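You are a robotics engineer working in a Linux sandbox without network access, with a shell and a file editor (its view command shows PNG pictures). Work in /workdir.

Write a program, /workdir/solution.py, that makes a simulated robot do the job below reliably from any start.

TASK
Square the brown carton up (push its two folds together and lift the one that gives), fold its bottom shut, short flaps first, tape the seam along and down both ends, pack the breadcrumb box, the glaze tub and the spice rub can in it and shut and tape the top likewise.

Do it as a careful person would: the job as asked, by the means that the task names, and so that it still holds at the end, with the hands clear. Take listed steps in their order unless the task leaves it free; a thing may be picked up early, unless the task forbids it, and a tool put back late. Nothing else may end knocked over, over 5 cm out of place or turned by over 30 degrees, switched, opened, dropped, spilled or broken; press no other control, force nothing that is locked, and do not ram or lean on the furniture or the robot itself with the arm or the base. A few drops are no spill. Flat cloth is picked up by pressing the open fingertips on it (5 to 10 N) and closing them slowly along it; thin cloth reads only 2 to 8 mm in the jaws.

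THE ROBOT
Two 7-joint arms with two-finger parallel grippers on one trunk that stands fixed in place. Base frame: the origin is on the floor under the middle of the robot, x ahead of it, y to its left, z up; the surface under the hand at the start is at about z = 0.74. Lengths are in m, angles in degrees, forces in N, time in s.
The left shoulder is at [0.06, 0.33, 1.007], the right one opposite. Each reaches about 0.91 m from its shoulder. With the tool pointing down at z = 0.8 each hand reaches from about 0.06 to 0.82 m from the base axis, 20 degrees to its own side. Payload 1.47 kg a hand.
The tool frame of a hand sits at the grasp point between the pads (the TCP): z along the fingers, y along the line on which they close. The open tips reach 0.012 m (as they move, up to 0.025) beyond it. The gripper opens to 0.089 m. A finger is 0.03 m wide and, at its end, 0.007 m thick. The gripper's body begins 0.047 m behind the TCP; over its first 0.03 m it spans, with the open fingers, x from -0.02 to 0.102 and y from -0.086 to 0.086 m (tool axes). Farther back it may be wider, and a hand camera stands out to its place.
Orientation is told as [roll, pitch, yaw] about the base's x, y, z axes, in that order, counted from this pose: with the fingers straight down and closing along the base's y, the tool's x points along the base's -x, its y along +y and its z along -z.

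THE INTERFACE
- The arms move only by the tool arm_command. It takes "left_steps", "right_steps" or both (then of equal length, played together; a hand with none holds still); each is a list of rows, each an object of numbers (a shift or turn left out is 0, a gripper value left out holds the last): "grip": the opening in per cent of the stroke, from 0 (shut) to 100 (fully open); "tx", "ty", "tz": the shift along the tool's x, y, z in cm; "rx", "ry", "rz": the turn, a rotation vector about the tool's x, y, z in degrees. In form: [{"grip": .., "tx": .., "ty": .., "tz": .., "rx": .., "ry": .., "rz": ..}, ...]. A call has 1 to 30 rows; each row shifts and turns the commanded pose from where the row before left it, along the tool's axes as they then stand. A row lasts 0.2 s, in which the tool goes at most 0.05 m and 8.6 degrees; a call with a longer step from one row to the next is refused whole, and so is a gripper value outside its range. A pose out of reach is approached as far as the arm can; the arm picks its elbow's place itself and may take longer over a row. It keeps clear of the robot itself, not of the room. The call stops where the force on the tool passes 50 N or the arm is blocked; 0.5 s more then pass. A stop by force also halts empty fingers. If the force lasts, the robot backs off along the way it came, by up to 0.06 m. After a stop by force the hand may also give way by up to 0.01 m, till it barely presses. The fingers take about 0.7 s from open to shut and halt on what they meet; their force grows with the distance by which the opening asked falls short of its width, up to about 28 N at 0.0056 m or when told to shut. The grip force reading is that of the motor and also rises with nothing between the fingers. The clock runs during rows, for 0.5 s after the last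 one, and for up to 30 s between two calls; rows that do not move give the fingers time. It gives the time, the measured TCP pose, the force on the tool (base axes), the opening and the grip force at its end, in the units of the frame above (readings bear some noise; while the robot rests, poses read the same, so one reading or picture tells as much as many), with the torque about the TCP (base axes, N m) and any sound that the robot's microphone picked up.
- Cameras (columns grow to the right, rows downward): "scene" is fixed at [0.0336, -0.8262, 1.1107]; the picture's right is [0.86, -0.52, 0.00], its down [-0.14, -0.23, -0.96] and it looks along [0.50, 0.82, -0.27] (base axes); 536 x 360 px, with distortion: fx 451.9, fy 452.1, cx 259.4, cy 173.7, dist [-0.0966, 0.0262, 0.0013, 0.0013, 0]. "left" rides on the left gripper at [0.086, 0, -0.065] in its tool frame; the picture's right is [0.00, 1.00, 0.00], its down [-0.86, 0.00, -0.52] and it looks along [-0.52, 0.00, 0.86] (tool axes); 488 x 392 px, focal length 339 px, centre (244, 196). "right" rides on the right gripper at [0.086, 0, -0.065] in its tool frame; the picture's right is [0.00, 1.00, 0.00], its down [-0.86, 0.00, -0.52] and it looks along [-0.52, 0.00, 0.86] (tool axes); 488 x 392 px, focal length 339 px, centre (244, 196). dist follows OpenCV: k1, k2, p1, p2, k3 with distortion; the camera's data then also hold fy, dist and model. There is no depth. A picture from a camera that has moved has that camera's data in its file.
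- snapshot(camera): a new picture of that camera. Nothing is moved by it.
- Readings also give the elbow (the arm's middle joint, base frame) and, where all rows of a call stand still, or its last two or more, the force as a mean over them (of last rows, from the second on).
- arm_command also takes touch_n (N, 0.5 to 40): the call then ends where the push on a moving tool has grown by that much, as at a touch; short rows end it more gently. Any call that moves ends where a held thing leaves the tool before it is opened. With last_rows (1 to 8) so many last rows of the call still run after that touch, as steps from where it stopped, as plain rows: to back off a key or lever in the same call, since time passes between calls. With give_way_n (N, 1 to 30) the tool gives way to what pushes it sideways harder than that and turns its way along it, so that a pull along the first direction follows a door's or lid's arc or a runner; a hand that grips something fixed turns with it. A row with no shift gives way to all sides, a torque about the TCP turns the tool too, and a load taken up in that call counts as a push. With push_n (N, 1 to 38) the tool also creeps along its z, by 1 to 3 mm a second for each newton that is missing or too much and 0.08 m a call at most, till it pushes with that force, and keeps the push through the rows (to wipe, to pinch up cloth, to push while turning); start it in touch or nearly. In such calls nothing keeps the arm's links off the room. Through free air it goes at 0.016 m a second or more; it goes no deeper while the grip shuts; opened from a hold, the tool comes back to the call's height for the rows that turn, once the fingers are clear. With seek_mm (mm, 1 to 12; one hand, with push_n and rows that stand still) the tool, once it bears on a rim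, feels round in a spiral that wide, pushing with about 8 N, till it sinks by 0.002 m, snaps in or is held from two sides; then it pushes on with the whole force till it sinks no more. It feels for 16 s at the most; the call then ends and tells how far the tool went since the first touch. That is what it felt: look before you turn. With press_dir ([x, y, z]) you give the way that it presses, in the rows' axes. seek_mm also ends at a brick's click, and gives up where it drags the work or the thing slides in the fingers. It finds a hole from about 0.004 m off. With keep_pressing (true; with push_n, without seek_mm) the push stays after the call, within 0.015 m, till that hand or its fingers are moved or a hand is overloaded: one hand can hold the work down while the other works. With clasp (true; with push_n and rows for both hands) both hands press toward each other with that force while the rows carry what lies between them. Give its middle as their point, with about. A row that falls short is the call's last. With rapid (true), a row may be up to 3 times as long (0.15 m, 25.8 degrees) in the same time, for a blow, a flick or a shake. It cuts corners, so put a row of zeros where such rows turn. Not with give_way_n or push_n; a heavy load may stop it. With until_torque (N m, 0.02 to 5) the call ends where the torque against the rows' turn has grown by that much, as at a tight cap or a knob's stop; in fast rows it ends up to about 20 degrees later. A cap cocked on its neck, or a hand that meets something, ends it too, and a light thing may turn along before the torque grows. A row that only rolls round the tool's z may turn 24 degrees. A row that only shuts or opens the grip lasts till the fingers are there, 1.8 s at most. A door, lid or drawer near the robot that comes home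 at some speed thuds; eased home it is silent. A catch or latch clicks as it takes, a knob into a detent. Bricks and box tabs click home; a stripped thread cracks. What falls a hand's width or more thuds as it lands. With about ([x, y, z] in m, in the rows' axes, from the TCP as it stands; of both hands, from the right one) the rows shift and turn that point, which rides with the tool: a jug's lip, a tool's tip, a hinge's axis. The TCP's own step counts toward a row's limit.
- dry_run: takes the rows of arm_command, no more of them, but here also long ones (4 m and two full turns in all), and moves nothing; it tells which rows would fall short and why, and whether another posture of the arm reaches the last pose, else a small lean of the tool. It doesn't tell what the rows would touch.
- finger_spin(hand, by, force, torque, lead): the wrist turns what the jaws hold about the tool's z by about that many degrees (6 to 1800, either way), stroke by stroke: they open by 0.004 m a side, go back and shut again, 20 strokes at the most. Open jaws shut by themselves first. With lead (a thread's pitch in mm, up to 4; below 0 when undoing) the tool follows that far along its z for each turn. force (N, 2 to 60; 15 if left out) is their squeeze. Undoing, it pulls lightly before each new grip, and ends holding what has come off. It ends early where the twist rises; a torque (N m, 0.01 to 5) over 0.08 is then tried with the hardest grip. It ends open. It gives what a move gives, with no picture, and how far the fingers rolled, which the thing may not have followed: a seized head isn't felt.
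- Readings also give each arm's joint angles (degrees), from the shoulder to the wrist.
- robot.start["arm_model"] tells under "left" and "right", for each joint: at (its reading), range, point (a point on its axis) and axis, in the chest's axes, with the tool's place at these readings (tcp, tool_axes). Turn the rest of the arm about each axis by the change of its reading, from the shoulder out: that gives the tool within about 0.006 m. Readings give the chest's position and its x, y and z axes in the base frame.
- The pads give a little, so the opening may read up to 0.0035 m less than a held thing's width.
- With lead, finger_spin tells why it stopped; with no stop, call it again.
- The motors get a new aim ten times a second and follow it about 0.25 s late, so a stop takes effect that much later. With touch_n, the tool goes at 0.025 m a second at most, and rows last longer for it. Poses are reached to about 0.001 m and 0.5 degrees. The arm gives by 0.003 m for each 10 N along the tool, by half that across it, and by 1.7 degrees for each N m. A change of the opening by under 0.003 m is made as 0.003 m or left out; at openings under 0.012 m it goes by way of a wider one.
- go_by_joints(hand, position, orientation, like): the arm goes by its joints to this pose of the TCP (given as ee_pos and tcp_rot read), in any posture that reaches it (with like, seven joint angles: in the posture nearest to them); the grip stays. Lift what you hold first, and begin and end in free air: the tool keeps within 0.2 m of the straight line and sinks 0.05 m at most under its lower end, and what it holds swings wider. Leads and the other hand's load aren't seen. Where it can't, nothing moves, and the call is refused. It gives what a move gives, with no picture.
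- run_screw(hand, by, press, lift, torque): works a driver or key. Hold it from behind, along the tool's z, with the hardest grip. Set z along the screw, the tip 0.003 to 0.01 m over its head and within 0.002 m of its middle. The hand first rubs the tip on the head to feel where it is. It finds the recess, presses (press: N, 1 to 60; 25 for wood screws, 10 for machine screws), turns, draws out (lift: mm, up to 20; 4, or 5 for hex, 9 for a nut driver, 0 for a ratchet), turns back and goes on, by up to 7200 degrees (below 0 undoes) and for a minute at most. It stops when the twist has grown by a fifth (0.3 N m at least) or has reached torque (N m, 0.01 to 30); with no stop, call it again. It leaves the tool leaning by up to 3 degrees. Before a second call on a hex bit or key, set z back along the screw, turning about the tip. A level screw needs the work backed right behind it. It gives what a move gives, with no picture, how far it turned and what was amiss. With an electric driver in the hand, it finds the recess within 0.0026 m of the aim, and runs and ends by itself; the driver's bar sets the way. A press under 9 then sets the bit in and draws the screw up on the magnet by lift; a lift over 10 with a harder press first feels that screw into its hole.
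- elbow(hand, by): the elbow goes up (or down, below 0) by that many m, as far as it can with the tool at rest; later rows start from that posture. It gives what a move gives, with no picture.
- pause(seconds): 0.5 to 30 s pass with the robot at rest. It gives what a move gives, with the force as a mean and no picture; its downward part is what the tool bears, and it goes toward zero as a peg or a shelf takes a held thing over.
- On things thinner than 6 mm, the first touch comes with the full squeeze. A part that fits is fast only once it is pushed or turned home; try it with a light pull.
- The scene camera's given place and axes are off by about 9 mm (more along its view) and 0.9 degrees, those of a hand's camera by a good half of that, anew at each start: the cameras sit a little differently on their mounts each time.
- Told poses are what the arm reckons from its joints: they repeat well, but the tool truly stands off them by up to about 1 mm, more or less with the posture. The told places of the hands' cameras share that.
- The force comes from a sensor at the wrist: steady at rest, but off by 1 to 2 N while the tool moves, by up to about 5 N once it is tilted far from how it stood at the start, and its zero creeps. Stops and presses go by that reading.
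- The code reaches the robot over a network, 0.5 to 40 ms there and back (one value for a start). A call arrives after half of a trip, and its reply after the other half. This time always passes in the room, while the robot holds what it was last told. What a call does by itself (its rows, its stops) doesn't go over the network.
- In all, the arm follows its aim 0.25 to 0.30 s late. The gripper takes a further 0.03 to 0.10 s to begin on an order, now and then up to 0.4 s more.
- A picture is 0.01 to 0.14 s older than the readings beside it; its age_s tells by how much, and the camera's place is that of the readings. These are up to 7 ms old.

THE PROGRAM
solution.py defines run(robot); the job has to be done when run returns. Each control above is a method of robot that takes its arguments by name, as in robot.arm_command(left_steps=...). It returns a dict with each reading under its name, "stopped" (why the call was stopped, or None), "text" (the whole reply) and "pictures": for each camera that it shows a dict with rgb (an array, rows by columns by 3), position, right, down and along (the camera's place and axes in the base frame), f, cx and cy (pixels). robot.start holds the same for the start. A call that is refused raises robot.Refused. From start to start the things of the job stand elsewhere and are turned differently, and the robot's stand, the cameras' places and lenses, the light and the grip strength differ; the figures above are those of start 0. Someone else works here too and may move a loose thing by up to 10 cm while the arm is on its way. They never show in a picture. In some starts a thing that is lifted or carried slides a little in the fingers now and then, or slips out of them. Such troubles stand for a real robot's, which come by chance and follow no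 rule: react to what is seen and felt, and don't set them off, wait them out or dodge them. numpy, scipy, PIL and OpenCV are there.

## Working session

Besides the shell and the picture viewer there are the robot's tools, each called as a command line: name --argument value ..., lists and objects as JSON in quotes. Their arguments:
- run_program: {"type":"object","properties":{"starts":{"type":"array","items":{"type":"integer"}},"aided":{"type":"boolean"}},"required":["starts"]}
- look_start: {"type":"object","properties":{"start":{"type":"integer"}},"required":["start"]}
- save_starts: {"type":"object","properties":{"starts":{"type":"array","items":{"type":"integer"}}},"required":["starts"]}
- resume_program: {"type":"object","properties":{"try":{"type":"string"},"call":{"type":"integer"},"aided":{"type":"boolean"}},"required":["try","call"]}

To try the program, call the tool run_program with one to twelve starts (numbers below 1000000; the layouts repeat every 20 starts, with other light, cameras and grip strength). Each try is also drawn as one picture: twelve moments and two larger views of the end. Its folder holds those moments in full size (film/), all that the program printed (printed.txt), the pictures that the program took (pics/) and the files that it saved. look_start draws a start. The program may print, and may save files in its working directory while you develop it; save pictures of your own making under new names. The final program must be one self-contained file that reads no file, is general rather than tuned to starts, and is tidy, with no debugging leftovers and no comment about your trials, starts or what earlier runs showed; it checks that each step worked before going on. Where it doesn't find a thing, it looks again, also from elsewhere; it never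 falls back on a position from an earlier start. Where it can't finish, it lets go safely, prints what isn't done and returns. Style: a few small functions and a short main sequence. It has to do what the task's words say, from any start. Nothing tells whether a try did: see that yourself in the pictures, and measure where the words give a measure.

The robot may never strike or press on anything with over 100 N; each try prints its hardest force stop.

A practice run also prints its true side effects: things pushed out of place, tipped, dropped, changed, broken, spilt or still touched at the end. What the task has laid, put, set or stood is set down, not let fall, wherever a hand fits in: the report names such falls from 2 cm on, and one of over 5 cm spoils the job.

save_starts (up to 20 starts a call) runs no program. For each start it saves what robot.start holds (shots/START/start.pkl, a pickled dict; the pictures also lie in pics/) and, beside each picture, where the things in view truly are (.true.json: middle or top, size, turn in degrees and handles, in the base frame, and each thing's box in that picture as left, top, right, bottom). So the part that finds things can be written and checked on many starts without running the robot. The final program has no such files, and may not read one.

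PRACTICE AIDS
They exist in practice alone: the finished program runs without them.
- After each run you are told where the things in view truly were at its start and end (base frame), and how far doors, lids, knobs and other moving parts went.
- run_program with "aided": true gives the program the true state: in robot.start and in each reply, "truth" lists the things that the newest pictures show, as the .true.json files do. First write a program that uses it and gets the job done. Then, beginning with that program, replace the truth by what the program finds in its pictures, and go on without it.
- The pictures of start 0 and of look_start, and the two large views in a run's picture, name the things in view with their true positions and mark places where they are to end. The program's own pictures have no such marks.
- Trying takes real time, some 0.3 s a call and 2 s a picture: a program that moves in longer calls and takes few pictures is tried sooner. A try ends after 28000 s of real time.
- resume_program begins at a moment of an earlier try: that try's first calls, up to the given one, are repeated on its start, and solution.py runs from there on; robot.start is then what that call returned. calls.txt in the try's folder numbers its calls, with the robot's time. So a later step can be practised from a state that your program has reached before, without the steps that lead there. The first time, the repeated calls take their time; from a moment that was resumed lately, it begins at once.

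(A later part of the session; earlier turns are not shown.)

View /workdir/runs/085_start86/film.png

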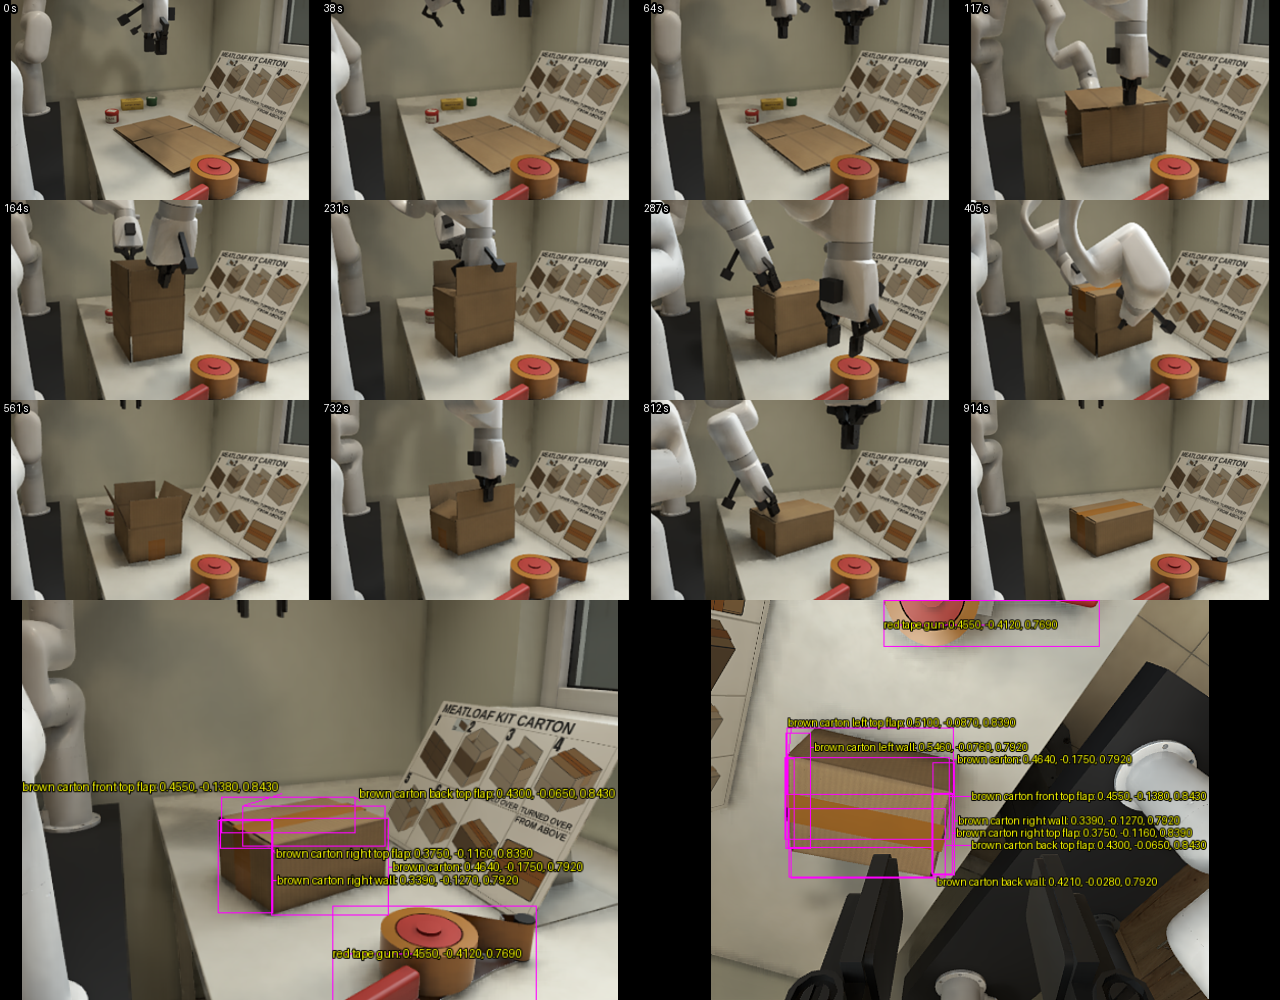

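View /workdir/runs/085_start88/film.png

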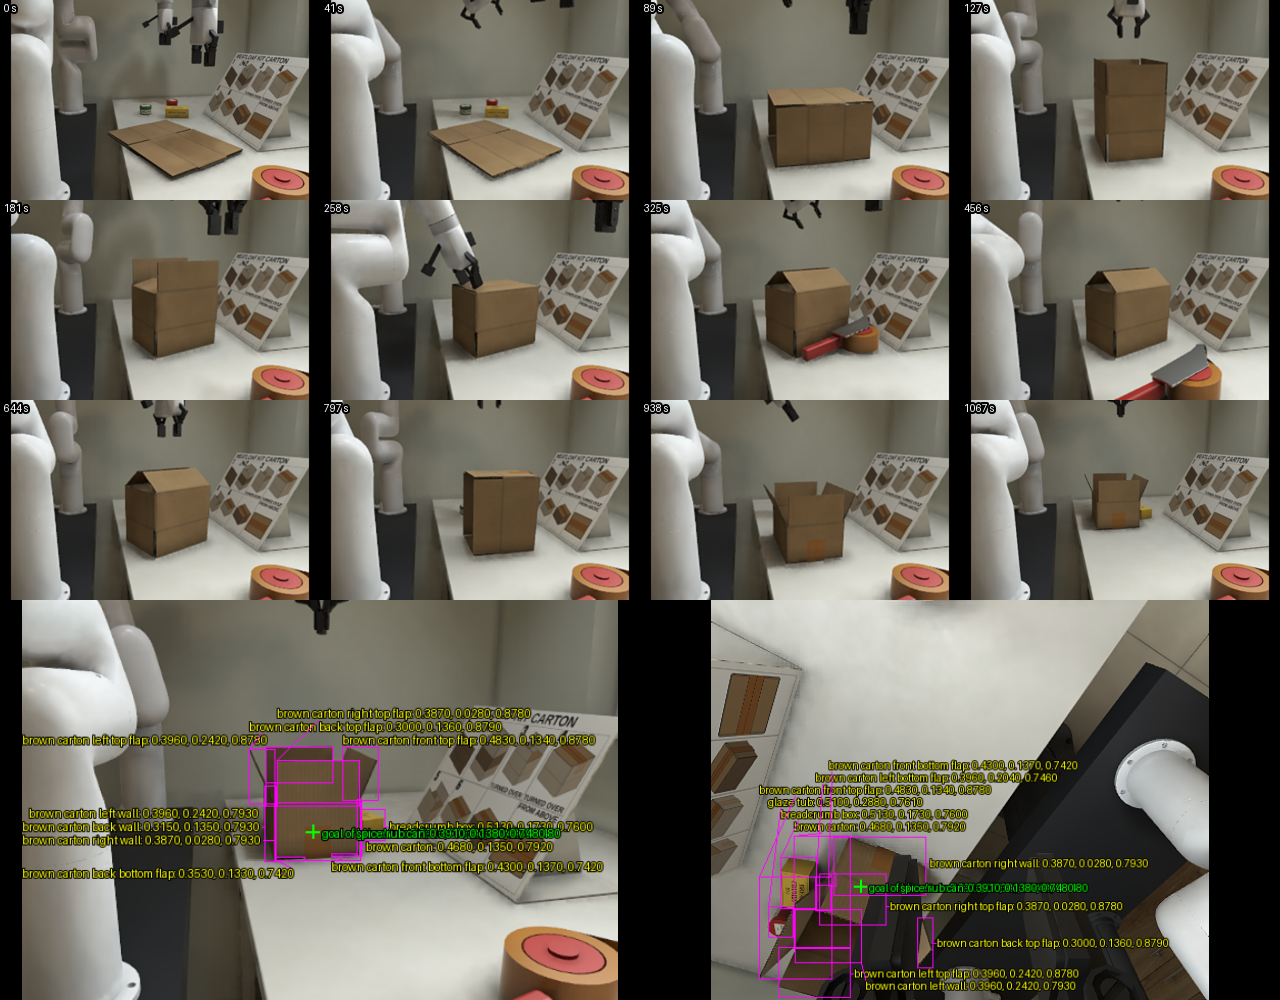

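```bash
cd /workdir; ls runs/085_start84/film; ls runs/085_start84/pics | tail -12; cat dev/sheet.py; for s in 84 85 86 87 89 90 91 92 93 94 95; do echo "== $s"; cat runs/085_start$s/printed.txt; done; ls runs/085_start88/pics | grep png | tail -50
```

```text
00_0s.png
01_22s.png
02_77s.png
03_104s.png
04_151s.png
05_194s.png
06_276s.png
07_351s.png
08_487s.png
09_601s.png
10_791s.png
11_863s.png
483_right.json
483_right.png
485_right.json
485_right.png
487_right.json
487_right.png
490_right.json
490_right.png
539_left.json
539_left.png
541_right.json
541_right.png
import sys
from PIL import Image, ImageDraw
# sheet.py out cols scale files...
out,cols,sc=sys.argv[1],int(sys.argv[2]),float(sys.argv[3]); fs=sys.argv[4:]
ims=[Image.open(f).convert('RGB') for f in fs]
w=int(max(i.width for i in ims)*sc); h=int(max(i.height for i in ims)*sc)
W=Image.new('RGB',(w*cols,h*((len(ims)+cols-1)//cols)))
for k,(i,f) in enumerate(zip(ims,fs)):
    i=i.resize((int(i.width*sc),int(i.height*sc)),Image.LANCZOS)
    d=ImageDraw.Draw(i); t=f.split('/')[-1][:-4]; d.rectangle([0,0,6*len(t)+4,12],fill=(0,0,0)); d.text((2,0),t,fill=(255,255,0))
    W.paste(i,((k%cols)*w,(k//cols)*h))
W.save(out)
== 84
== 85
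== 86
== 87
== 89
Broke off: a thing slipped out of the left hand.
Trying to pack the spice rub can: the spice rub can is not in the carton.
== 90
== 91
Broke off: a thing slipped out of the left hand.
Trying to pack the glaze tub: the glaze tub is not in the carton.
== 92
== 93
== 94
== 95
383_right.png
385_right.png
388_right.png
438_left.png
441_right.png
446_left.png
447_right.png
449_left.png
450_right.png
460_left.png
463_right.png
469_right.png
471_right.png
480_left.png
483_right.png
489_left.png
490_right.png
492_left.png
493_right.png
504_left.png
507_right.png
512_left.png
514_left.png
519_left.png
522_right.png
525_left.png
528_left.png
530_right.png
534_left.png
537_left.png
539_left.png
541_right.png
544_right.png
546_right.png
550_right.png
552_right.png
561_left.png
564_right.png
569_right.png
571_right.png
581_left.png
584_right.png
589_right.png
591_right.png
600_left.png
603_right.png
609_right.png
611_right.png
620_left.png
623_right.png
```

```bash
cd /workdir; wc -l src/*; grep -n "^def \|^class " src/6* src/7* src/8*; cat src/8_*.py
```

```text
   90 src/1_base.py
  298 src/2_arms.py
  102 src/3_camera.py
  209 src/4_vision.py
  193 src/5_scene.py
  220 src/6_paths.py
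  557 src/7_steps.py
   22 src/8_main.py
 1691 total
src/6_paths.py:14:def pinch_poses(place, angle, slope, gap):
src/6_paths.py:27:def squaring_paths(start, end, gap):
src/6_paths.py:45:def by_hand(poses):
src/6_paths.py:49:def tipping(start, end, heights, lift):
src/6_paths.py:59:def carried(motions, grasp):
src/6_paths.py:66:def clasp_grasp(place, hand, half_width, z, pitch):
src/6_paths.py:73:def fold_pose(hinge, inward, angle, radius, lean, face=1):
src/6_paths.py:81:def sweep(start, end, step=6):
src/6_paths.py:85:def flap_paths(inward, middle, half, start, stop, lean, face=1):
src/6_paths.py:95:def long_flap_paths(place, height, start, stop, lean, face=1):
src/6_paths.py:99:def stand_off(paths, shift):
src/6_paths.py:104:def backing_paths(place, height):
src/6_paths.py:114:def edge_flap_path(place, height, hand, angles):
src/6_paths.py:126:def seam_pose(place, top):
src/6_paths.py:131:def seam_path(place, top):
src/6_paths.py:137:def steadying_pose(place, top):
src/6_paths.py:143:def gun_lift(place):
src/6_paths.py:153:def shifting_path(stance, stops, camera):
src/6_paths.py:159:def overturning_path(gun):
src/6_paths.py:169:def gun_pose(place, along, z, elevation, sag):
src/6_paths.py:175:def gun_sag(before, after, tool):
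src/6_paths.py:191:def taping_legs(place, top, sag=0):
src/6_paths.py:209:def packing_path(good, place, heading, goal):
src/7_steps.py:8:class End(NamedTuple):
src/7_steps.py:34:def make_room(scene):
src/7_steps.py:55:def pinch(hands, poses_at, gaps, way, newtons):
src/7_steps.py:68:def square(scene):
src/7_steps.py:92:def tumble(scene, wanted, facing, goal, half_width, heights, pitches):
src/7_steps.py:117:def stand_up(scene):
src/7_steps.py:121:def lay_over(scene):
src/7_steps.py:128:def carry(scene, plan, height, wanted, goal):
src/7_steps.py:145:def open_upward(scene):
src/7_steps.py:157:def swivel(scene, end, goal):
src/7_steps.py:172:def slide(scene, goal):
src/7_steps.py:181:def bend(hands, paths, seconds):
src/7_steps.py:193:def spread_long_flaps(scene):
src/7_steps.py:208:def straighten_short_flaps(scene):
src/7_steps.py:217:def raise_long_flaps(scene):
src/7_steps.py:228:def fold_short_flaps(scene, end):
src/7_steps.py:239:def turn_seam(scene, end):
src/7_steps.py:243:def fold_long_flaps(scene, end):
src/7_steps.py:272:def hand_fits(scene, grasp):
src/7_steps.py:283:def packing_choice(scene, good, along, cameras):
src/7_steps.py:301:def put_in(scene, good, hand, heading, goal):
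src/7_steps.py:321:def seen_inside(scene, good):
src/7_steps.py:330:def pack(scene, good, along, cameras):
src/7_steps.py:352:def crowding(scene, path):
src/7_steps.py:360:def easiest(scene, paths, choices):
src/7_steps.py:373:def drag_gun(scene, shifts):
src/7_steps.py:390:def move_gun(scene, plan, goal):
src/7_steps.py:400:def shift_gun(scene, free, goal):
src/7_steps.py:410:def put_gun_back(scene):
src/7_steps.py:442:def hold_seam(scene, end):
src/7_steps.py:459:def steady_carton(hands, place, end):
src/7_steps.py:468:def lay_gun_down(scene, way):
src/7_steps.py:476:def bring_gun(scene, place, end):
src/7_steps.py:494:def run_gun(scene, place, end, legs):
src/7_steps.py:521:def tape(scene, end):
src/8_main.py:3:def attempt(scene, name, step, *arguments):
src/8_main.py:16:def run(robot):


def attempt(scene, name, step, *arguments):
    """Does a step, and again after letting go if it goes wrong; tells whether it worked."""
    for count in range(ATTEMPTS):
        try:
            if count:
                scene.hands.let_go()
            step(scene, *arguments)
            return True
        except (Trouble, scene.hands.robot.Refused) as trouble:
            print(f"Trying to {name}: {trouble}.")
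    return False


def run(robot):
    scene = Scene(Hands(robot))
    for done, entry in enumerate(JOB):
        if not attempt(scene, *entry):
            print("Not done:", "; ".join(name for name, *_ in JOB[done:]))
            break
    attempt(scene, "take the hands away", lambda scene: scene.hands.let_go())
```

```bash
cd /workdir; python3 dev/sheet.py tmp/a.png 4 0.7 $(for s in 84 85 86 87 89 90 91 92 93 94 95; do ls runs/085_start$s/film/11_*; done); python3 dev/sheet.py tmp/b.png 4 0.7 $(for s in 84 85 86 87 89 90 91 92 93 94 95; do ls runs/085_start$s/pics/*right.png | tail -1; done);  python3 dev/sheet.py tmp/c.png 4 0.7 runs/085_start88/pics/{534_left,537_left,539_left,541_right,544_right,546_right,550_right,552_right,561_left,564_right,581_left,584_right,600_left,603_right,620_left,623_right}.png; sed -n 265,352p src/7_steps.py; sed -n 157,180p src/7_steps.py
```

```text
# ---------------------------------------------------------------- packing

GRIPPER_BODY = np.vstack([block((-0.022, 0.022), (-0.078, 0.078), [-0.055]), block([0.11], (-0.04, 0.04), [-0.07]),
                          block([-0.04], (-0.03, 0.03), [-0.14])])


def hand_fits(scene, grasp):
    """Tells whether the open hand keeps clear of the other things at a grasp."""
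    carton = scene.places[CARTON]
    fingers = grasp.p + block((-FINGER, FINGER), (-0.045, 0.045), [0]) @ grasp.R.T
    body = grasp.p + GRIPPER_BODY @ grasp.R.T
    along, across = np.abs((body - carton.point()) @ np.column_stack([carton.along, carton.across])).T
    return (np.all((along > HALF_LONG + 0.008) | (across > HALF_WIDE + 0.04))
            and all(scene.leaflet.gap(point) > 0.015 for point in body)
            and all(scene.room(vec(*point[:2], 0)) > 0.003 for point in fingers))


def packing_choice(scene, good, along, cameras):
    """The hand and the headings of its camera, at the good and in the carton, that strain the arm least."""
    carton, seen = scene.places[CARTON], scene.places[good.name]
    least, best = np.inf, None
    for hand, ahead in (("left", -45), ("right", 45)):
        headings = ahead + np.array([0, -45, 45, -90, 90, -135, 135])
        if good is BOX:
            headings = {round(seen.facing(heading).heading) for heading in headings}
        for heading, camera in itertools.product(headings, cameras):
            goal = Place(*carton.point(along)[:2], ahead + (carton.heading + camera - ahead + 180) % 360 - 180)
            path = packing_path(good, seen, heading, goal)
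            if least > 1.5 and hand_fits(scene, path[0]):
                effort = scene.hands.effort(hand, path) + 3 * (hand == "right")
                if effort < least:
                    least, best = effort, (hand, heading, goal)
    return best


def put_in(scene, good, hand, heading, goal):
    """Takes a good and lowers it into the carton by feel, or takes it back if it does not go in."""
    def plan(place):
        return {hand: packing_path(good, place, place.facing(heading).heading if good is BOX else heading, goal)}

    hands = scene.hands
    _, *high, low, _ = plan(scene.approach(good.name, plan, TABLE + 0.13, grip=85))[hand]
    hands.take(hand, 0.044, 0.058)
    hands.move({hand: high}, step=0.035)
    hands.move({hand: [low]}, step=0.008, touch_n=3.5)
    if hands.aim[hand].p[2] > low.p[2] + 0.052:
        hands.move({hand: high[::-1]}, step=0.035)
        hands.let_go()
        straighten_short_flaps(scene)
        raise Trouble("the way into the carton was barred")
    hands.release(hand, 0.005)
    hands.shift(hand, Z * 0.02, step=0.007)
    hands.move({hand: high[-1:]}, step=0.03, grip=45)


def seen_inside(scene, good):
    """Tells whether a look from above shows a good's colour in the carton."""
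    carton = scene.places[CARTON]
    floor = [[carton.point(u, v, TABLE + 0.04) for u in np.arange(-0.1, 0.1, 0.004)]
             for v in np.arange(-0.07, 0.07, 0.004)]
    views = scene.views_from({"left": [((carton.x, carton.y + 0.05, 1.22), carton[:2], -80)]})
    return any(np.sum(view.sample(colour_map(view, good.colour), floor) > 0.5) > 25 for view in views)


def pack(scene, good, along, cameras):
    """Sets a good into the carton at a spot along it, with the hand's camera at one of some angles to that way."""
    choice = packing_choice(scene, good, along, cameras)
    if choice is None:
        carton = scene.places[CARTON]
        away = np.sign((carton.point() - scene.places[good.name].point()) @ carton.along)
        slide(scene, Place(*carton.point(0.06 * away)[:2], -90))
        raise Trouble(f"there was no room to take the {good.name}")
    with scene.making(scene.shapes[CARTON]):
        put_in(scene, good, *choice)
    if not seen_inside(scene, good):
        scene.find(good)
        raise Trouble(f"the {good.name} is not in the carton")
    del scene.places[good.name]


# ---------------------------------------------------------------- fetching a fallen tape gun

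SHUT_HAND = np.vstack([block((-0.022, 0.022), (-0.053, 0.053), [-0.05]), block([0.11], (-0.04, 0.04), [-0.07]),
                       block([-0.06], (-0.03, 0.03), [-0.08]), disc(0, 0, -0.14, 0.055), disc(0, 0, -0.24, 0.05)])


def crowding(scene, path):
def swivel(scene, end, goal):
    """Turns and shifts the standing carton to a place by its far long flap, unless it is there."""
    def plan(place):
        spots = [Place(*(place + np.subtract(goal, place) * k)) for k in np.linspace(0, 1, 12)]
        poses = [Pose(spot.point(0, HALF_WIDE - CARD / 2, end.top + 0.06), frame(-Z, -spot.along)) for spot in spots]
        return poses[:1] + [pose.moved(Z * 0.008) for pose in poses] + poses[-1:]

    for _ in range(ATTEMPTS):
        scene.places[CARTON] = scene.places[CARTON].facing(-130)
        if scene.places[CARTON].distance(goal) < 0.035:
            return
        carry(scene, plan, end.clear, scene.shapes[CARTON], goal)
    raise Trouble("the carton does not come to its place")


def slide(scene, goal):
    """Draws the open carton along by its right short flap."""
    def plan(place):
        return [Pose(spot.point(HALF_LONG - CARD / 2, 0, TOP.top + 0.055), frame(-Z, spot.across))
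                for spot in (place, goal, goal)]

    carry(scene, plan, TOP.clear, scene.shapes[CARTON], goal)
```

View /workdir/tmp/a.png

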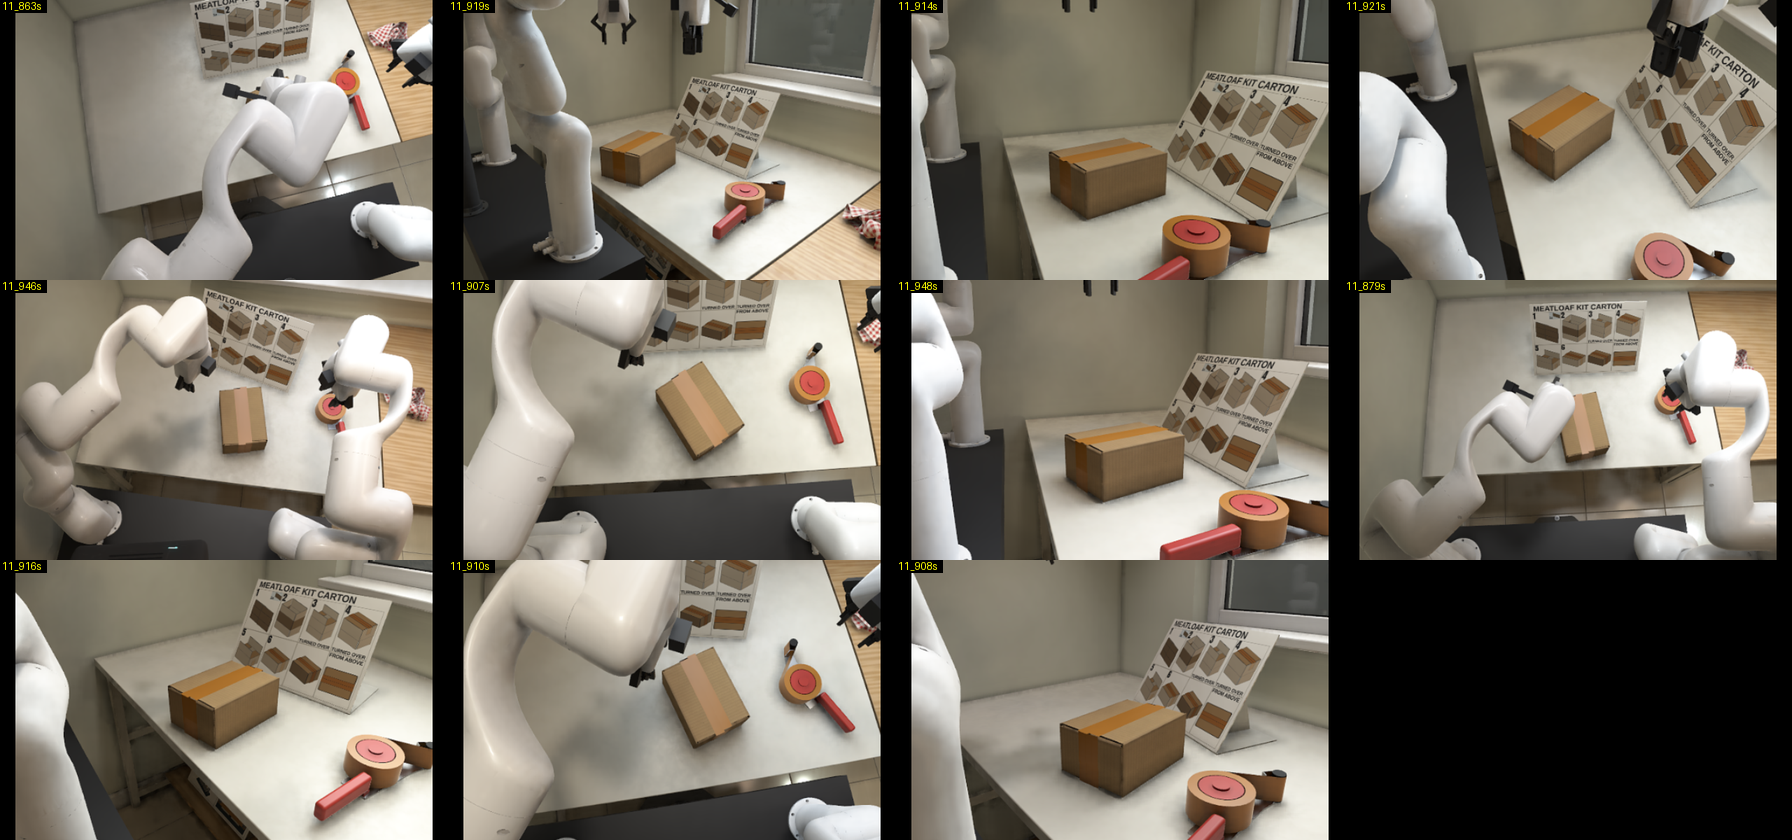

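View /workdir/tmp/b.png

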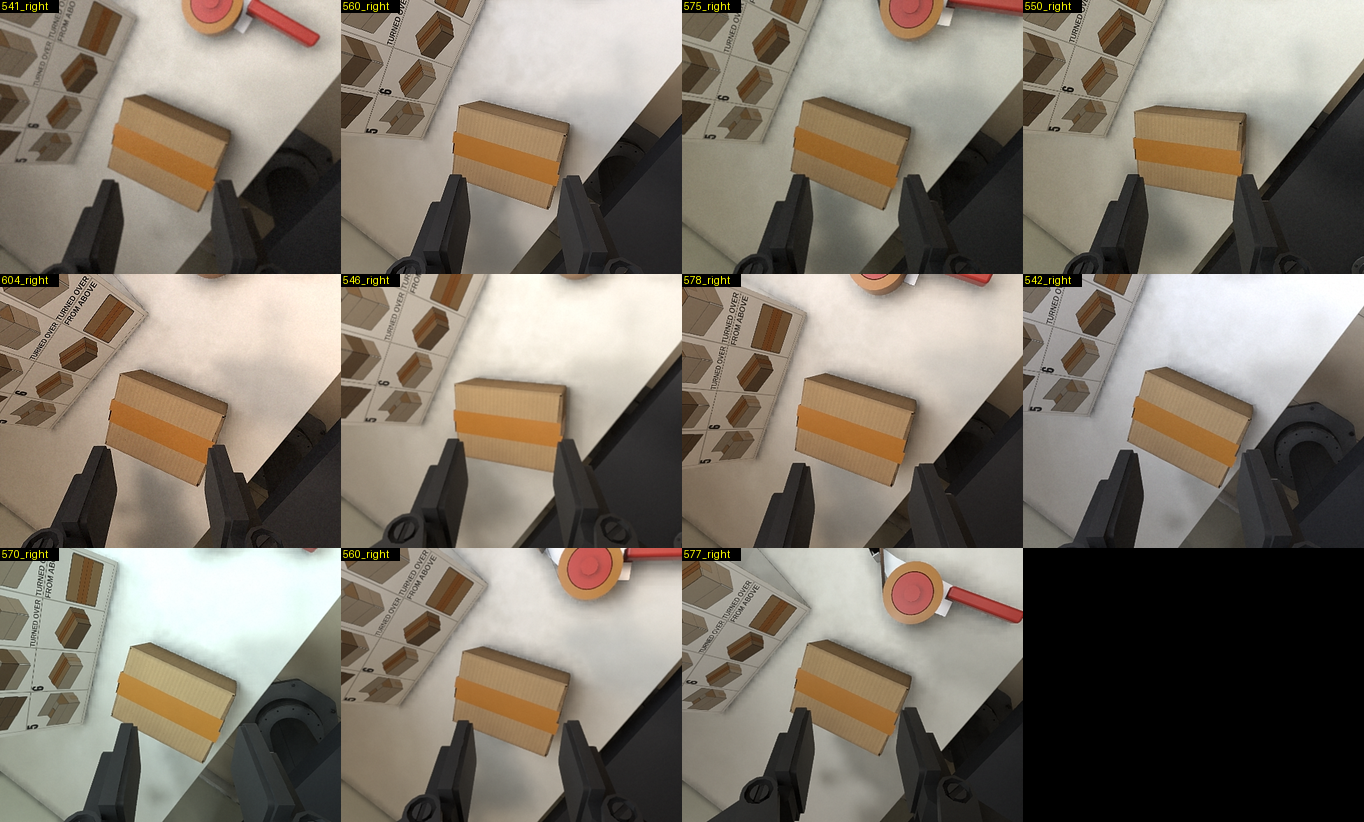

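View /workdir/tmp/c.png

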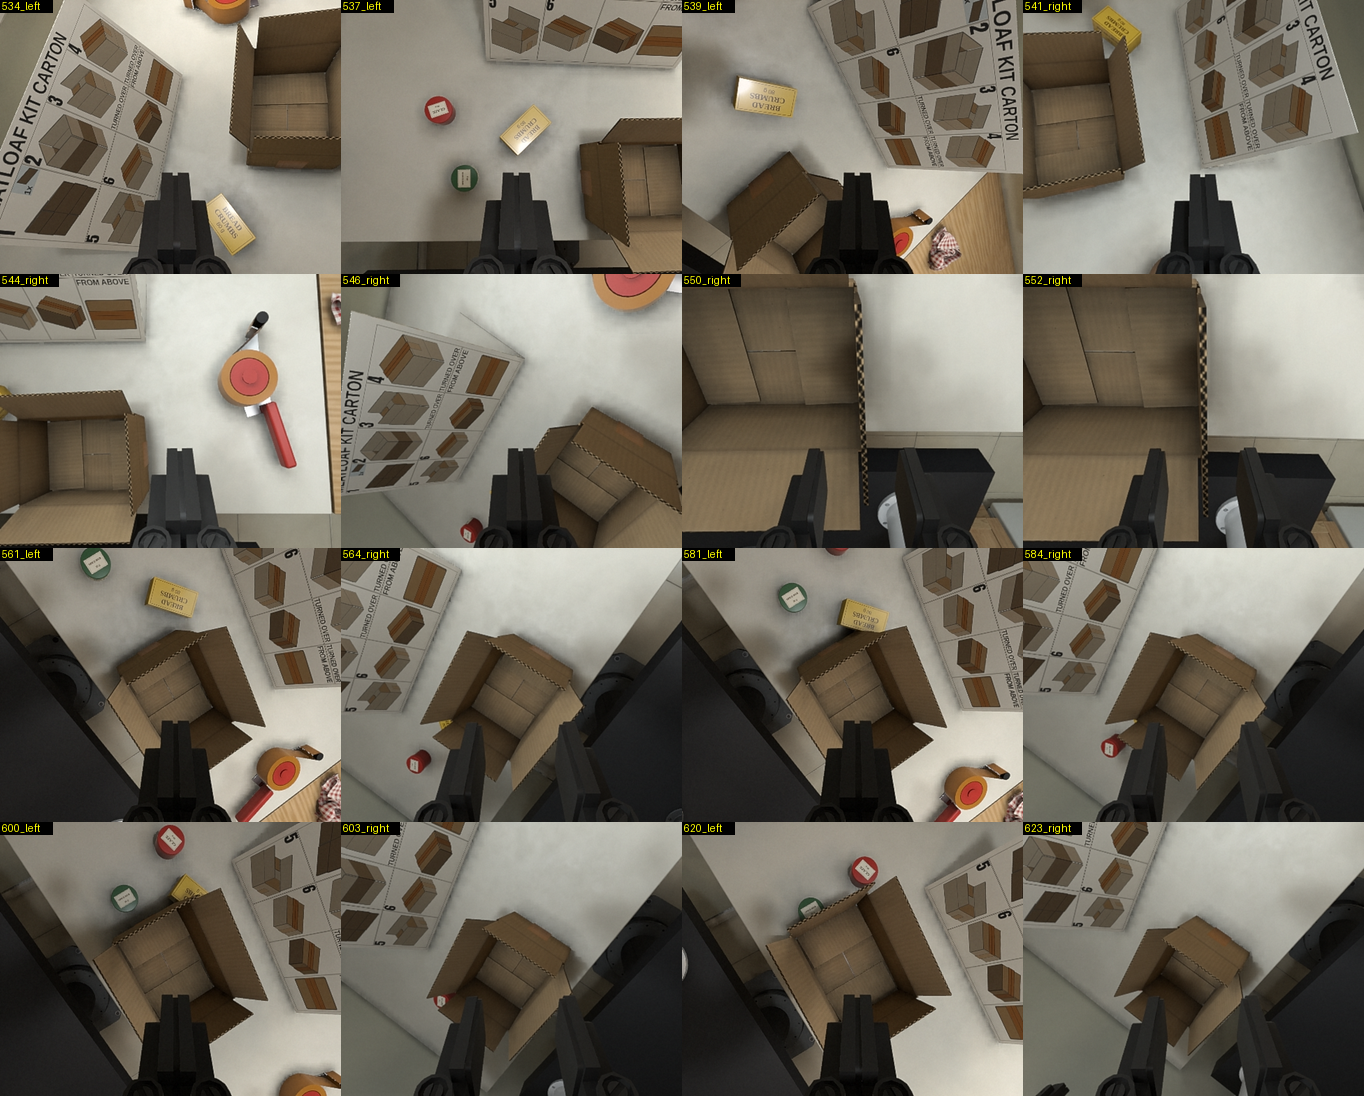

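```bash
cd /workdir; cat src/4_vision.py src/5_scene.py
```

```text
# ---------------------------------------------------------------- shapes and finding them

HALF_LONG, HALF_WIDE = 0.109, 0.0788        # outer faces of the squared carton
LONG_HINGE, SHORT_HINGE = 0.051, 0.047      # the flaps' creases, from the middle of the walls
FLAP, CARD = 0.076, 0.0035
CARTON = "carton"
OPEN, SHUT = (0, 0), (90, 90)               # angles of the short and the long flaps of one end


class Shape(NamedTuple):
    """How a thing looks."""
    name: str
    colour: str
    period: int         # the turn after which it looks the same
    solids: list        # convex parts that show the colour
    foot: object = None  # of a body that ends in them and may show it

    def mark(self, place):
        """The middle of its first part."""
        return place.point(*self.solids[0].mean(axis=0))


class Place(NamedTuple):
    x: float
    y: float
    heading: float

    @property
    def along(self):
        return toward(X, Y, self.heading)

    @property
    def across(self):
        return toward(X, Y, self.heading + 90)

    def point(self, along=0.0, across=0.0, z=0.0):
        return vec(self.x, self.y, z) + along * self.along + across * self.across

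    def facing(self, heading):
        """The same place, told from the end that points nearer to a heading."""
        return self._replace(heading=heading + (self.heading - heading + 90) % 180 - 90)

    def distance(self, other):
        """How far a point 0.1 m from the middle moves between two places, at most."""
        return np.hypot(self.x - other.x, self.y - other.y) + 0.1 * np.linalg.norm(self.along - other.along)


def block(xs, ys, zs):
    return np.array(list(itertools.product(xs, ys, zs)), float)


def disc(x, y, z, radius):
    return np.array([vec(x, y, z) + radius * toward(X, Y, angle) for angle in range(0, 360, 15)])


def carton_shape(upper, lower, height, stance=np.eye(3)):
    """The squared carton: its flaps' angles at both ends, the height of its middle and how it is tipped."""
    solids = []
    walls = ((X, HALF_LONG, 0.075, SHORT_HINGE), (Y, HALF_WIDE, 0.107, LONG_HINGE))
    for (kind, (axis, half, width, hinge)), side in itertools.product(enumerate(walls), (1, -1)):
        out = side * axis
        along, middle = np.cross(Z, out), out * (half - CARD / 2)
        card = (-CARD / 2, CARD / 2)
        solids.append(middle + block((-width, width), card, (-hinge, hinge)) @ [along, out, Z])
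        for end, angle in ((Z, upper[kind]), (-Z, lower[kind])):
            axes = [along, toward(out, end, angle), toward(end, -out, angle)]
            solids.append(middle + end * hinge + block((0.003 - width, width - 0.003), card, (0, FLAP)) @ axes)
    period = 180 if upper == lower or stance[2, 2] > 0.5 else 360
    return Shape(CARTON, "brown", period, [solid @ stance.T + Z * height for solid in solids])


def gun_on_edge(side, rise):
    """The tape gun standing on its roll with its nose raised by an angle and its plate to the left (1) or right."""
    R = turn(Y, -rise) @ turn(X, 90 * side)
    hub, handle = ((solid - vec(0.0363, 0.009, TABLE + 0.03)) @ R.T + Z * (TABLE + 0.058) for solid in GUN.solids)
    return GUN._replace(solids=[handle], foot=hub)


FLAT = Shape(CARTON, "brown", 180, [block((-0.181, 0.181), (-0.05, 0.05), (TABLE, TABLE + 0.008)),
                                    block((-0.178, 0.178), (-0.126, 0.126), (TABLE, TABLE + 0.009))])
GUN = Shape("tape gun", "red", 360, [disc(0.0363, 0.009, TABLE + 0.059, 0.035),
                                     block((-0.151, -0.027), (-0.028, -0.006), (TABLE + 0.015, TABLE + 0.043))])
GUN_OVER = GUN._replace(solids=[disc(0.038, -0.007, TABLE + 0.052, 0.038)[14:23],      # with its plate up
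                                block((-0.151, -0.037), (0.007, 0.029), (TABLE + 0.007, TABLE + 0.035))])
GUN_STANCES = (GUN, GUN_OVER, gun_on_edge(1, 7), *(gun_on_edge(-1, rise) for rise in (22, 7, -10, -28)))
BOX = Shape("breadcrumb box", "yellow", 180, [block((-0.0475, 0.0475), (-0.026, 0.026), (TABLE, TABLE + 0.04))])
TUB = Shape("glaze tub", "red", 15, [disc(0, 0, TABLE + 0.043, 0.027)], disc(0, 0, TABLE, 0.021))
CAN = Shape("spice rub can", "green", 15, [disc(0, 0, TABLE + 0.036, 0.026)], disc(0, 0, TABLE, 0.026))
GOODS = (BOX, TUB, CAN)


def tints(view):
    """Red over green and green over blue as logarithms, zero for grey, and the brightness."""
    picture = cv2.GaussianBlur(view.rgb.astype(np.float32), (0, 0), 0.8) + 4
    red, green, blue = np.log(picture).transpose(2, 0, 1)
    a, b, light = red - green, green - blue, picture.mean(axis=2)
    grey = (light > 70) & (light < 245) & (np.abs(a - 0.02) < 0.12) & (np.abs(b - 0.06) < 0.14)
    if grey.mean() < 0.02:
        return a, b, light
    return a - np.median(a[grey]), b - np.median(b[grey]), light


def blobs(mask, least):
    outlines = cv2.findContours(mask.astype(np.uint8), cv2.RETR_EXTERNAL, cv2.CHAIN_APPROX_SIMPLE)[0]
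    return [outline for outline in outlines if cv2.contourArea(outline) > least]


def colour_map(view, colour):
    """1 where a view shows the colour, -1 where it does not and 0 where that is unclear or the fingers are."""
    if colour not in view.masks:
        a, b, light = tints(view)
        if colour == "brown":
            warm = a + b > np.interp(light, (40, 110, 180), (0.4, 0.28, 0.2))
            mask = warm & (a > 0.04) & (a - b < 0.25) & (b - a < 0.33) & (light > 22)
        else:
            tinted = {"red": (a > 0.3) & (a - b > 0.28), "green": (a < -0.11) & (b > -0.03),
                      "yellow": b - np.maximum(a, 0) > np.interp(light, (150, 220), (0.2, 0.07))}[colour] & (light > 35)
            mask = np.zeros(light.shape, np.uint8)
            for outline in blobs(cv2.morphologyEx(tinted.astype(np.uint8), cv2.MORPH_CLOSE, np.ones((5, 5))), 40):
                solid = cv2.contourArea(outline) > 0.5 * cv2.contourArea(cv2.convexHull(outline))
                cv2.fillPoly(mask, [cv2.convexHull(outline) if solid or colour != "red" else outline], 1)
        _, parts = cv2.connectedComponents(((light < 80) & (mask == 0)).astype(np.uint8))
        fingers = np.isin(parts, parts[-1][parts[-1] > 0])
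        fingers[:len(parts) // 2] = False
        unclear = (light > 225) | (colour == "brown") & ((a < -0.11) | (a + b > 0.2))   # glare, goods, tape, floor
        hidden = cv2.dilate(fingers.astype(np.uint8), np.ones((5, 5))) | unclear & (mask == 0)
        view.masks[colour] = cv2.GaussianBlur(np.float32(np.where(hidden, 0, 2.0 * mask - 1)), (0, 0), 1.5)
    return view.masks[colour]


def silhouette(view, shape, place):
    """2 where the shape's colour must show in a view and 1 where it may."""
    canvas = np.zeros(view.rgb.shape[:2], np.uint8)
    axes = np.array([place.along, place.across, Z])
    body = [] if shape.foot is None else [(np.vstack([shape.foot, *shape.solids]), 1)]
    for solid, value in body + [(solid, 2) for solid in shape.solids]:
        corners = view.project(solid @ axes + place.point())
        cv2.fillConvexPoly(canvas, cv2.convexHull(np.int32(corners * 16)), value, shift=4)
    return canvas


def overlap(views, shape, place):
    """Pixels of the right colour less those of a wrong one; a view that misses the thing counts little."""
    total = 0
    for view in views:
        colours, mask = colour_map(view, shape.colour), silhouette(view, shape, place)
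        score = float(colours[mask == 2].sum() + np.maximum(colours[mask == 1], 0).sum() / 2)
        total += max(score, score / 8)
    return total


def likeness(views, shape, place):
    """Near 1 where the shape's silhouette is filled with its colour and the rim round it is not."""
    inside, rim = [], []
    for view in views:
        colours, mask = colour_map(view, shape.colour), silhouette(view, shape, place)
        near, far = (cv2.dilate(mask, np.ones((size, size))) > 0 for size in (5, 15))
        inside.append(colours[mask == 2])
        rim.append(-colours[far > near])
    means = [part.sum() / (np.abs(part).sum() + 100) for part in map(np.concatenate, (inside, rim))]
    return sum(means) / 2


def refine(views, shape, guess):
    scale = vec(0.01, 0.01, 4 * (shape.period > 15))
    result = minimize(lambda d: 3 * d @ d - overlap(views, shape, Place(*(guess + d * scale))), np.zeros(3),
                      method="Nelder-Mead",
                      options=dict(initial_simplex=np.vstack([np.zeros(3), np.eye(3)]), xatol=0.03, fatol=np.inf))
    return Place(*(guess + result.x * scale))


def guesses(views, shape, heading, possible):
    """Places that put the shape on a blob of its colour, turned the possible way that covers most."""
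    whole = np.vstack(shape.solids)
    anchors = [solid.mean(axis=0) for solid in ([whole] if shape.name == CARTON else shape.solids)]
    size = np.prod(np.sort(np.ptp(whole, axis=0))[1:])
    level, spots = anchors[0][2], []
    for view in views:
        least = 0.08 * size * (view.f / (view.position[2] - level + 0.1)) ** 2
        for outline in blobs(colour_map(view, shape.colour) > 0.5, least):
            moments = cv2.moments(outline)
            spot = view.on_level([vec(moments["m10"], moments["m01"]) / moments["m00"]], level)[0]
            on_table = 0.1 < spot[0] < 0.95 and -0.58 < spot[1] < 0.65
            if on_table and all(np.linalg.norm(spot - other) > 0.025 for other in spots):
                spots.append(spot)
    headings = heading + np.arange(-shape.period / 2, shape.period / 2, 15)
    return [max((Place(*(spot - turn(Z, h) @ anchor)[:2], h) for h in headings for anchor in anchors),
                key=lambda place: (possible(shape, place), overlap(views, shape, place))) for spot in spots]


def best_fit(views, shapes, starts):
    """The shape and the place that explain the views best, as (likeness, shape, place)."""
    places = [(shape, refine(views, shape, refine(views, shape, start))) for shape in shapes for start in starts]
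    return max([(likeness(views, *fit), *fit) for fit in places], key=lambda fit: fit[0], default=(0, None, None))


def seam_line(view, place, top):
    """The place nearby that lies best on the thin line between the shut flaps, and that line's contrast."""
    light, alongs = np.log(tints(view)[2]), np.arange(-0.09, 0.1, 0.006)

    def contrast(spot):
        middles = spot.point(z=top) + np.outer(alongs, spot.along)
        left, line, right = view.sample(light, [middles + spot.across * off for off in (-0.003, 0, 0.003)])
        return np.minimum(np.abs(line - left), np.abs(line - right)).clip(0, 0.25).mean()

    spots = [Place(*place.point(0, shift)[:2], place.heading + twist)
             for shift in np.arange(-0.016, 0.016, 0.0005) for twist in np.arange(-7, 7, 0.4)]
    return max((contrast(spot), spot) for spot in spots)[::-1]

# ---------------------------------------------------------------- what is on the table

OUTLOOKS = {"left": [((0.45, 0.12, 1.25), (0.62, -0.05), -80), ((0.42, 0.16, 1.25), (0.46, 0.14), 0),
                     ((0.45, 0.22, 1.2), (0.58, -0.08), 60)],
            "right": [((0.45, -0.26, 1.25), (0.62, -0.15), 80), ((0.42, -0.3, 1.25), (0.46, -0.28), 0),
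                      ((0.45, -0.36, 1.2), (0.58, -0.1), -60)]}
FOOTPRINTS = {GUN.name: [(0.04, 0.01, 0.064), (-0.05, -0.017, 0.02), (-0.12, -0.017, 0.02), (0.13, -0.04, 0.03)],
              BOX.name: [(along, 0, 0.03) for along in (-0.024, 0, 0.024)],
              TUB.name: [(0, 0, 0.027)], CAN.name: [(0, 0, 0.026)]}
TABLE_MIDDLE = Place(0.45, 0, 0)
LEAFLET_LEAN = 0.58


class Leaflet(NamedTuple):
    """The leaning sheet of instructions behind the work."""
    line: np.ndarray    # x = a * y + b along its foot
    ends: tuple         # the y of its right and left end

    def foot(self, y):
        return np.polyval(self.line, y)

    def gap(self, point):
        """How far a point lies before it or beside it."""
        x, y, z = point
        return max(self.foot(y) + LEAFLET_LEAN * (z - TABLE) - x, self.ends[0] - y, y - self.ends[1])


def find_leaflet(spots):
    """Fits it to the spots that are seen above the things."""
    x, y, z = spots[spots[:, 2] > TABLE + 0.07].T
    if len(x) < 20:
        return Leaflet(vec(0, 1), (0, 0))
    foot = x - LEAFLET_LEAN * (z - TABLE)
    line = vec(0, np.median(foot))
    for scale in (0.03, 0.005):
        line = least_squares(lambda line: np.polyval(line, y) - foot, line, loss="cauchy", f_scale=scale).x
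    printed = y[np.abs(np.polyval(line, y) - foot) < 0.005]
    return Leaflet(line, (printed.min() - 0.03, printed.max() + 0.04))


def table_end(view):
    """The y of the first sharp fall in brightness toward the left, where the table meets the wall."""
    ys = np.arange(0.44, 0.68, 0.002)
    light = view.sample(tints(view)[2], [[(x, y, TABLE) for x in np.arange(0.36, 0.6, 0.005)] for y in ys])
    fall = np.median(np.log(light[:-5] / light[5:]), axis=1)
    return ys[np.argmax(fall > 0.6 * max(fall.max(), 0.08)) + 4]


class Scene:
    """Where the things were last seen, and the room that they leave."""

    def __init__(self, hands):
        self.hands = hands
        self.mounts = dict.fromkeys(HANDS, np.zeros(6))
        self.shapes = {shape.name: shape for shape in (FLAT, GUN, *GOODS)}
        self.places = {}
        self.leaflet = None
        self.gun_home = None        # where the tape gun was taken from, until it is back there
        self.taped = {}             # for each end of the carton that was begun, whether its strip is whole

    def view(self, hand):
        return View(hand, self.hands.robot.snapshot(camera=hand)["pictures"][hand], self.mounts[hand])

    def views_from(self, outlooks):
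        views = []
        for hand in self.hands.free:
            self.hands.withdraw()
            for eye, target, heading in outlooks.get(hand, ()):
                pose = eye_pose(vec(*eye), vec(*target, TABLE), heading)
                if self.hands.arms[hand].postures([pose, aside(hand, pose)], self.hands.joints(hand)):
                    self.hands.swing(hand, [pose, aside(hand, pose)])
                    views.append(self.view(hand))
        return views

    def survey(self):
        pictures, left = self.hands.robot.start["pictures"], self.hands.arms["left"]
        for hand, y in (("right", -0.28), ("left", 0.18)):
            self.hands.swing(hand, [Pose(vec(0.47, y, 1.13), frame(-Z, -Y))])
        views = [self.view("left")] + [View(hand, pictures[hand], self.mounts[hand]) for hand in HANDS]
        views += self.views_from(OUTLOOKS)
        self.mounts, spots = calibrate(views)
        left.wall = max(left.wall, table_end(views[0]))
        self.leaflet = find_leaflet(spots)
        for shape in (FLAT, GUN, *GOODS):
            if not self.identify(views, [shape]):
                self.find(shape)

    def identify(self, views, shapes):
        """Notes where the views show a thing and which of some shapes it has; tells whether they show it."""
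        def possible(shape, place):
            middle, size = place.point(z=TABLE), np.ptp(shape.solids[0][:, 0])
            return (any(view.covers(middle) for view in views) and self.leaflet.gap(middle) > -0.04
                    and all(np.linalg.norm(shape.mark(place) - twin) > 0.01 + 0.75 * size for twin in twins))

        name = shapes[0].name
        known = self.places.get(name)
        twins = [self.shapes[other].mark(place) for other, place in self.places.items()     # the tub and the tape gun
                 if other != name and self.shapes[other].colour == shapes[0].colour]
        fit, shape, place = best_fit(views, shapes, [known] if known else [])
        for candidate in shapes if fit < 0.9 else ():
            for start in guesses(views, candidate, known.heading if known else -90, possible):
                score, _, spot = best_fit(views, [candidate], [start])
                if score > fit + 0.01 and possible(candidate, spot):
                    fit, shape, place = score, candidate, spot
        if fit > 0.75:
            self.shapes[name], self.places[name] = shape, place
        return fit > 0.75

    def find(self, *shapes):
        """Looks at where a thing was, then all over the table; gives the shape that it has."""
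        x, y, _ = self.places.get(shapes[0].name, TABLE_MIDDLE)
        eyes = {"left": np.clip(y + 0.2, 0, 0.2), "right": np.clip(y - 0.2, -0.4, -0.2)}
        near = {hand: [((np.clip(x - 0.04, 0.3, 0.62), eyes[hand], 1.26), (x + 0.02, y), 60 * SIDE[hand])]
                for hand in HANDS}
        if not self.identify(self.views_from(near), shapes):
            views = self.views_from(OUTLOOKS)
            one_sided = [[view for view in views if view.hand == hand] for hand in HANDS]       # the carton may hide it
            if not any(self.identify(some, shapes) for some in (views, *one_sided) if some):
                raise Trouble(f"the {shapes[0].name} was not found")
        return self.shapes[shapes[0].name]

    def still_there(self, name, hands, correct=False):
        """Tells whether some hands see a thing at its place, which a good view may correct a little."""
        known = self.places[name]
        fit, shape, place = best_fit([self.view(hand) for hand in hands], [self.shapes[name]], [known])
        if correct and fit > 0.88 and place.distance(known) < 0.012:
            self.places[name] = Place(*np.mean([place, known], axis=0))
        return fit > 0.5 and np.linalg.norm(shape.mark(place) - shape.mark(known)) < 0.012

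    def approach(self, name, plan, height, grip):
        """Lowers hands by feel to the start of the paths planned for a thing's place, looking before and after."""
        earlier = None
        for _ in range(4):
            known = self.places[name]
            confirmed = earlier is not None and earlier.distance(known) < 0.006
            paths = {hand: [path[0].at_height(height)] + path for hand, path in plan(known).items()}
            self.hands.ready(paths, grip)
            if self.still_there(name, paths, correct=True) or confirmed:
                starts = part(plan(self.places[name]), 0, 1)
                self.hands.move(starts, step=0.02, touch_n=5)
                short = max(np.linalg.norm(self.hands.aim[hand].p - start.p) for hand, (start,) in starts.items())
                if short < 0.004 and (self.still_there(name, paths) or confirmed):
                    return self.places[name]
            earlier = known
            self.find(self.shapes[name])
        raise Trouble(f"the hands did not get to the {name}")

    @contextmanager
    def making(self, wanted):
        """Looks after the work inside, however it ends, whether the carton has taken the shape wanted."""
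        before = self.shapes[CARTON]
        try:
            yield
        except Trouble as trouble:
            print(f"Broke off: {trouble}.")
            self.hands.let_go()
        if self.find(wanted, before) is not wanted:
            raise Trouble("the carton has not taken its new shape")

    def room(self, point):
        """The distance from a point on the table to the tape gun or the nearest good."""
        return min(np.linalg.norm(point - self.places[name].point(along, across)) - radius
                   for name, discs in FOOTPRINTS.items() if name in self.places for along, across, radius in discs)

    def roomiest(self, places, wanted):
        """The first of some places at which points (along, across) have the room wanted, else the best."""
        def spare(point, room):
            return min(self.room(point), self.leaflet.foot(point[1]) - point[0], room) - room

        return max(places, key=lambda place: min(spare(place.point(u, v), room) for u, v, room in wanted))

    def spots(self, gap, farthest, heading, best_y=-0.112):
        """Places at a distance before the leaflet, which keeps them off the table's edge."""
        ys = sorted(np.arange(best_y + 0.05, -0.225, -0.01), key=lambda y: abs(y - best_y + 0.002))
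        spots = [(min(farthest, self.leaflet.foot(y) - gap), y) for y in ys]
        return [Place(x, y, heading(x, y)) for x, y in spots]

    def squaring_spot(self):
        wanted = [(u, v, 0.01) for u in (-0.22, -0.18, -0.14, 0.11) for v in (-0.03, 0.03)]
        wanted += [(u, v, 0.02) for u in (-0.11, 0.11) for v in (-0.12, -0.06, 0.06, 0.12)]
        return self.roomiest(self.spots(0.22, 0.52, lambda x, y: -90), wanted)

    def folding_spot(self):
        """Where the carton has a short flap toward each hand and leaves room to pick up the goods."""
        wanted = [(u, v, room) for u, room in ((-0.11, 0.085), (0.11, 0.02)) for v in (-0.08, 0, 0.08)]
        return self.roomiest(self.spots(0.24, 0.47, lambda x, y: -90), wanted)

    def taping_spot(self, leftmost):
        """Where the tape gun fits behind the carton and its handle passes the right shoulder."""
        best_y = np.interp(self.leaflet.foot(-0.06), (0.58, 0.66), (leftmost, -0.112))
        places = self.spots(0.21, 0.495, lambda x, y: -167 - 90 * (x - 0.44) + 100 * (y + 0.11), best_y)
        return self.roomiest(places, [(0, 0, 0.165)])
```

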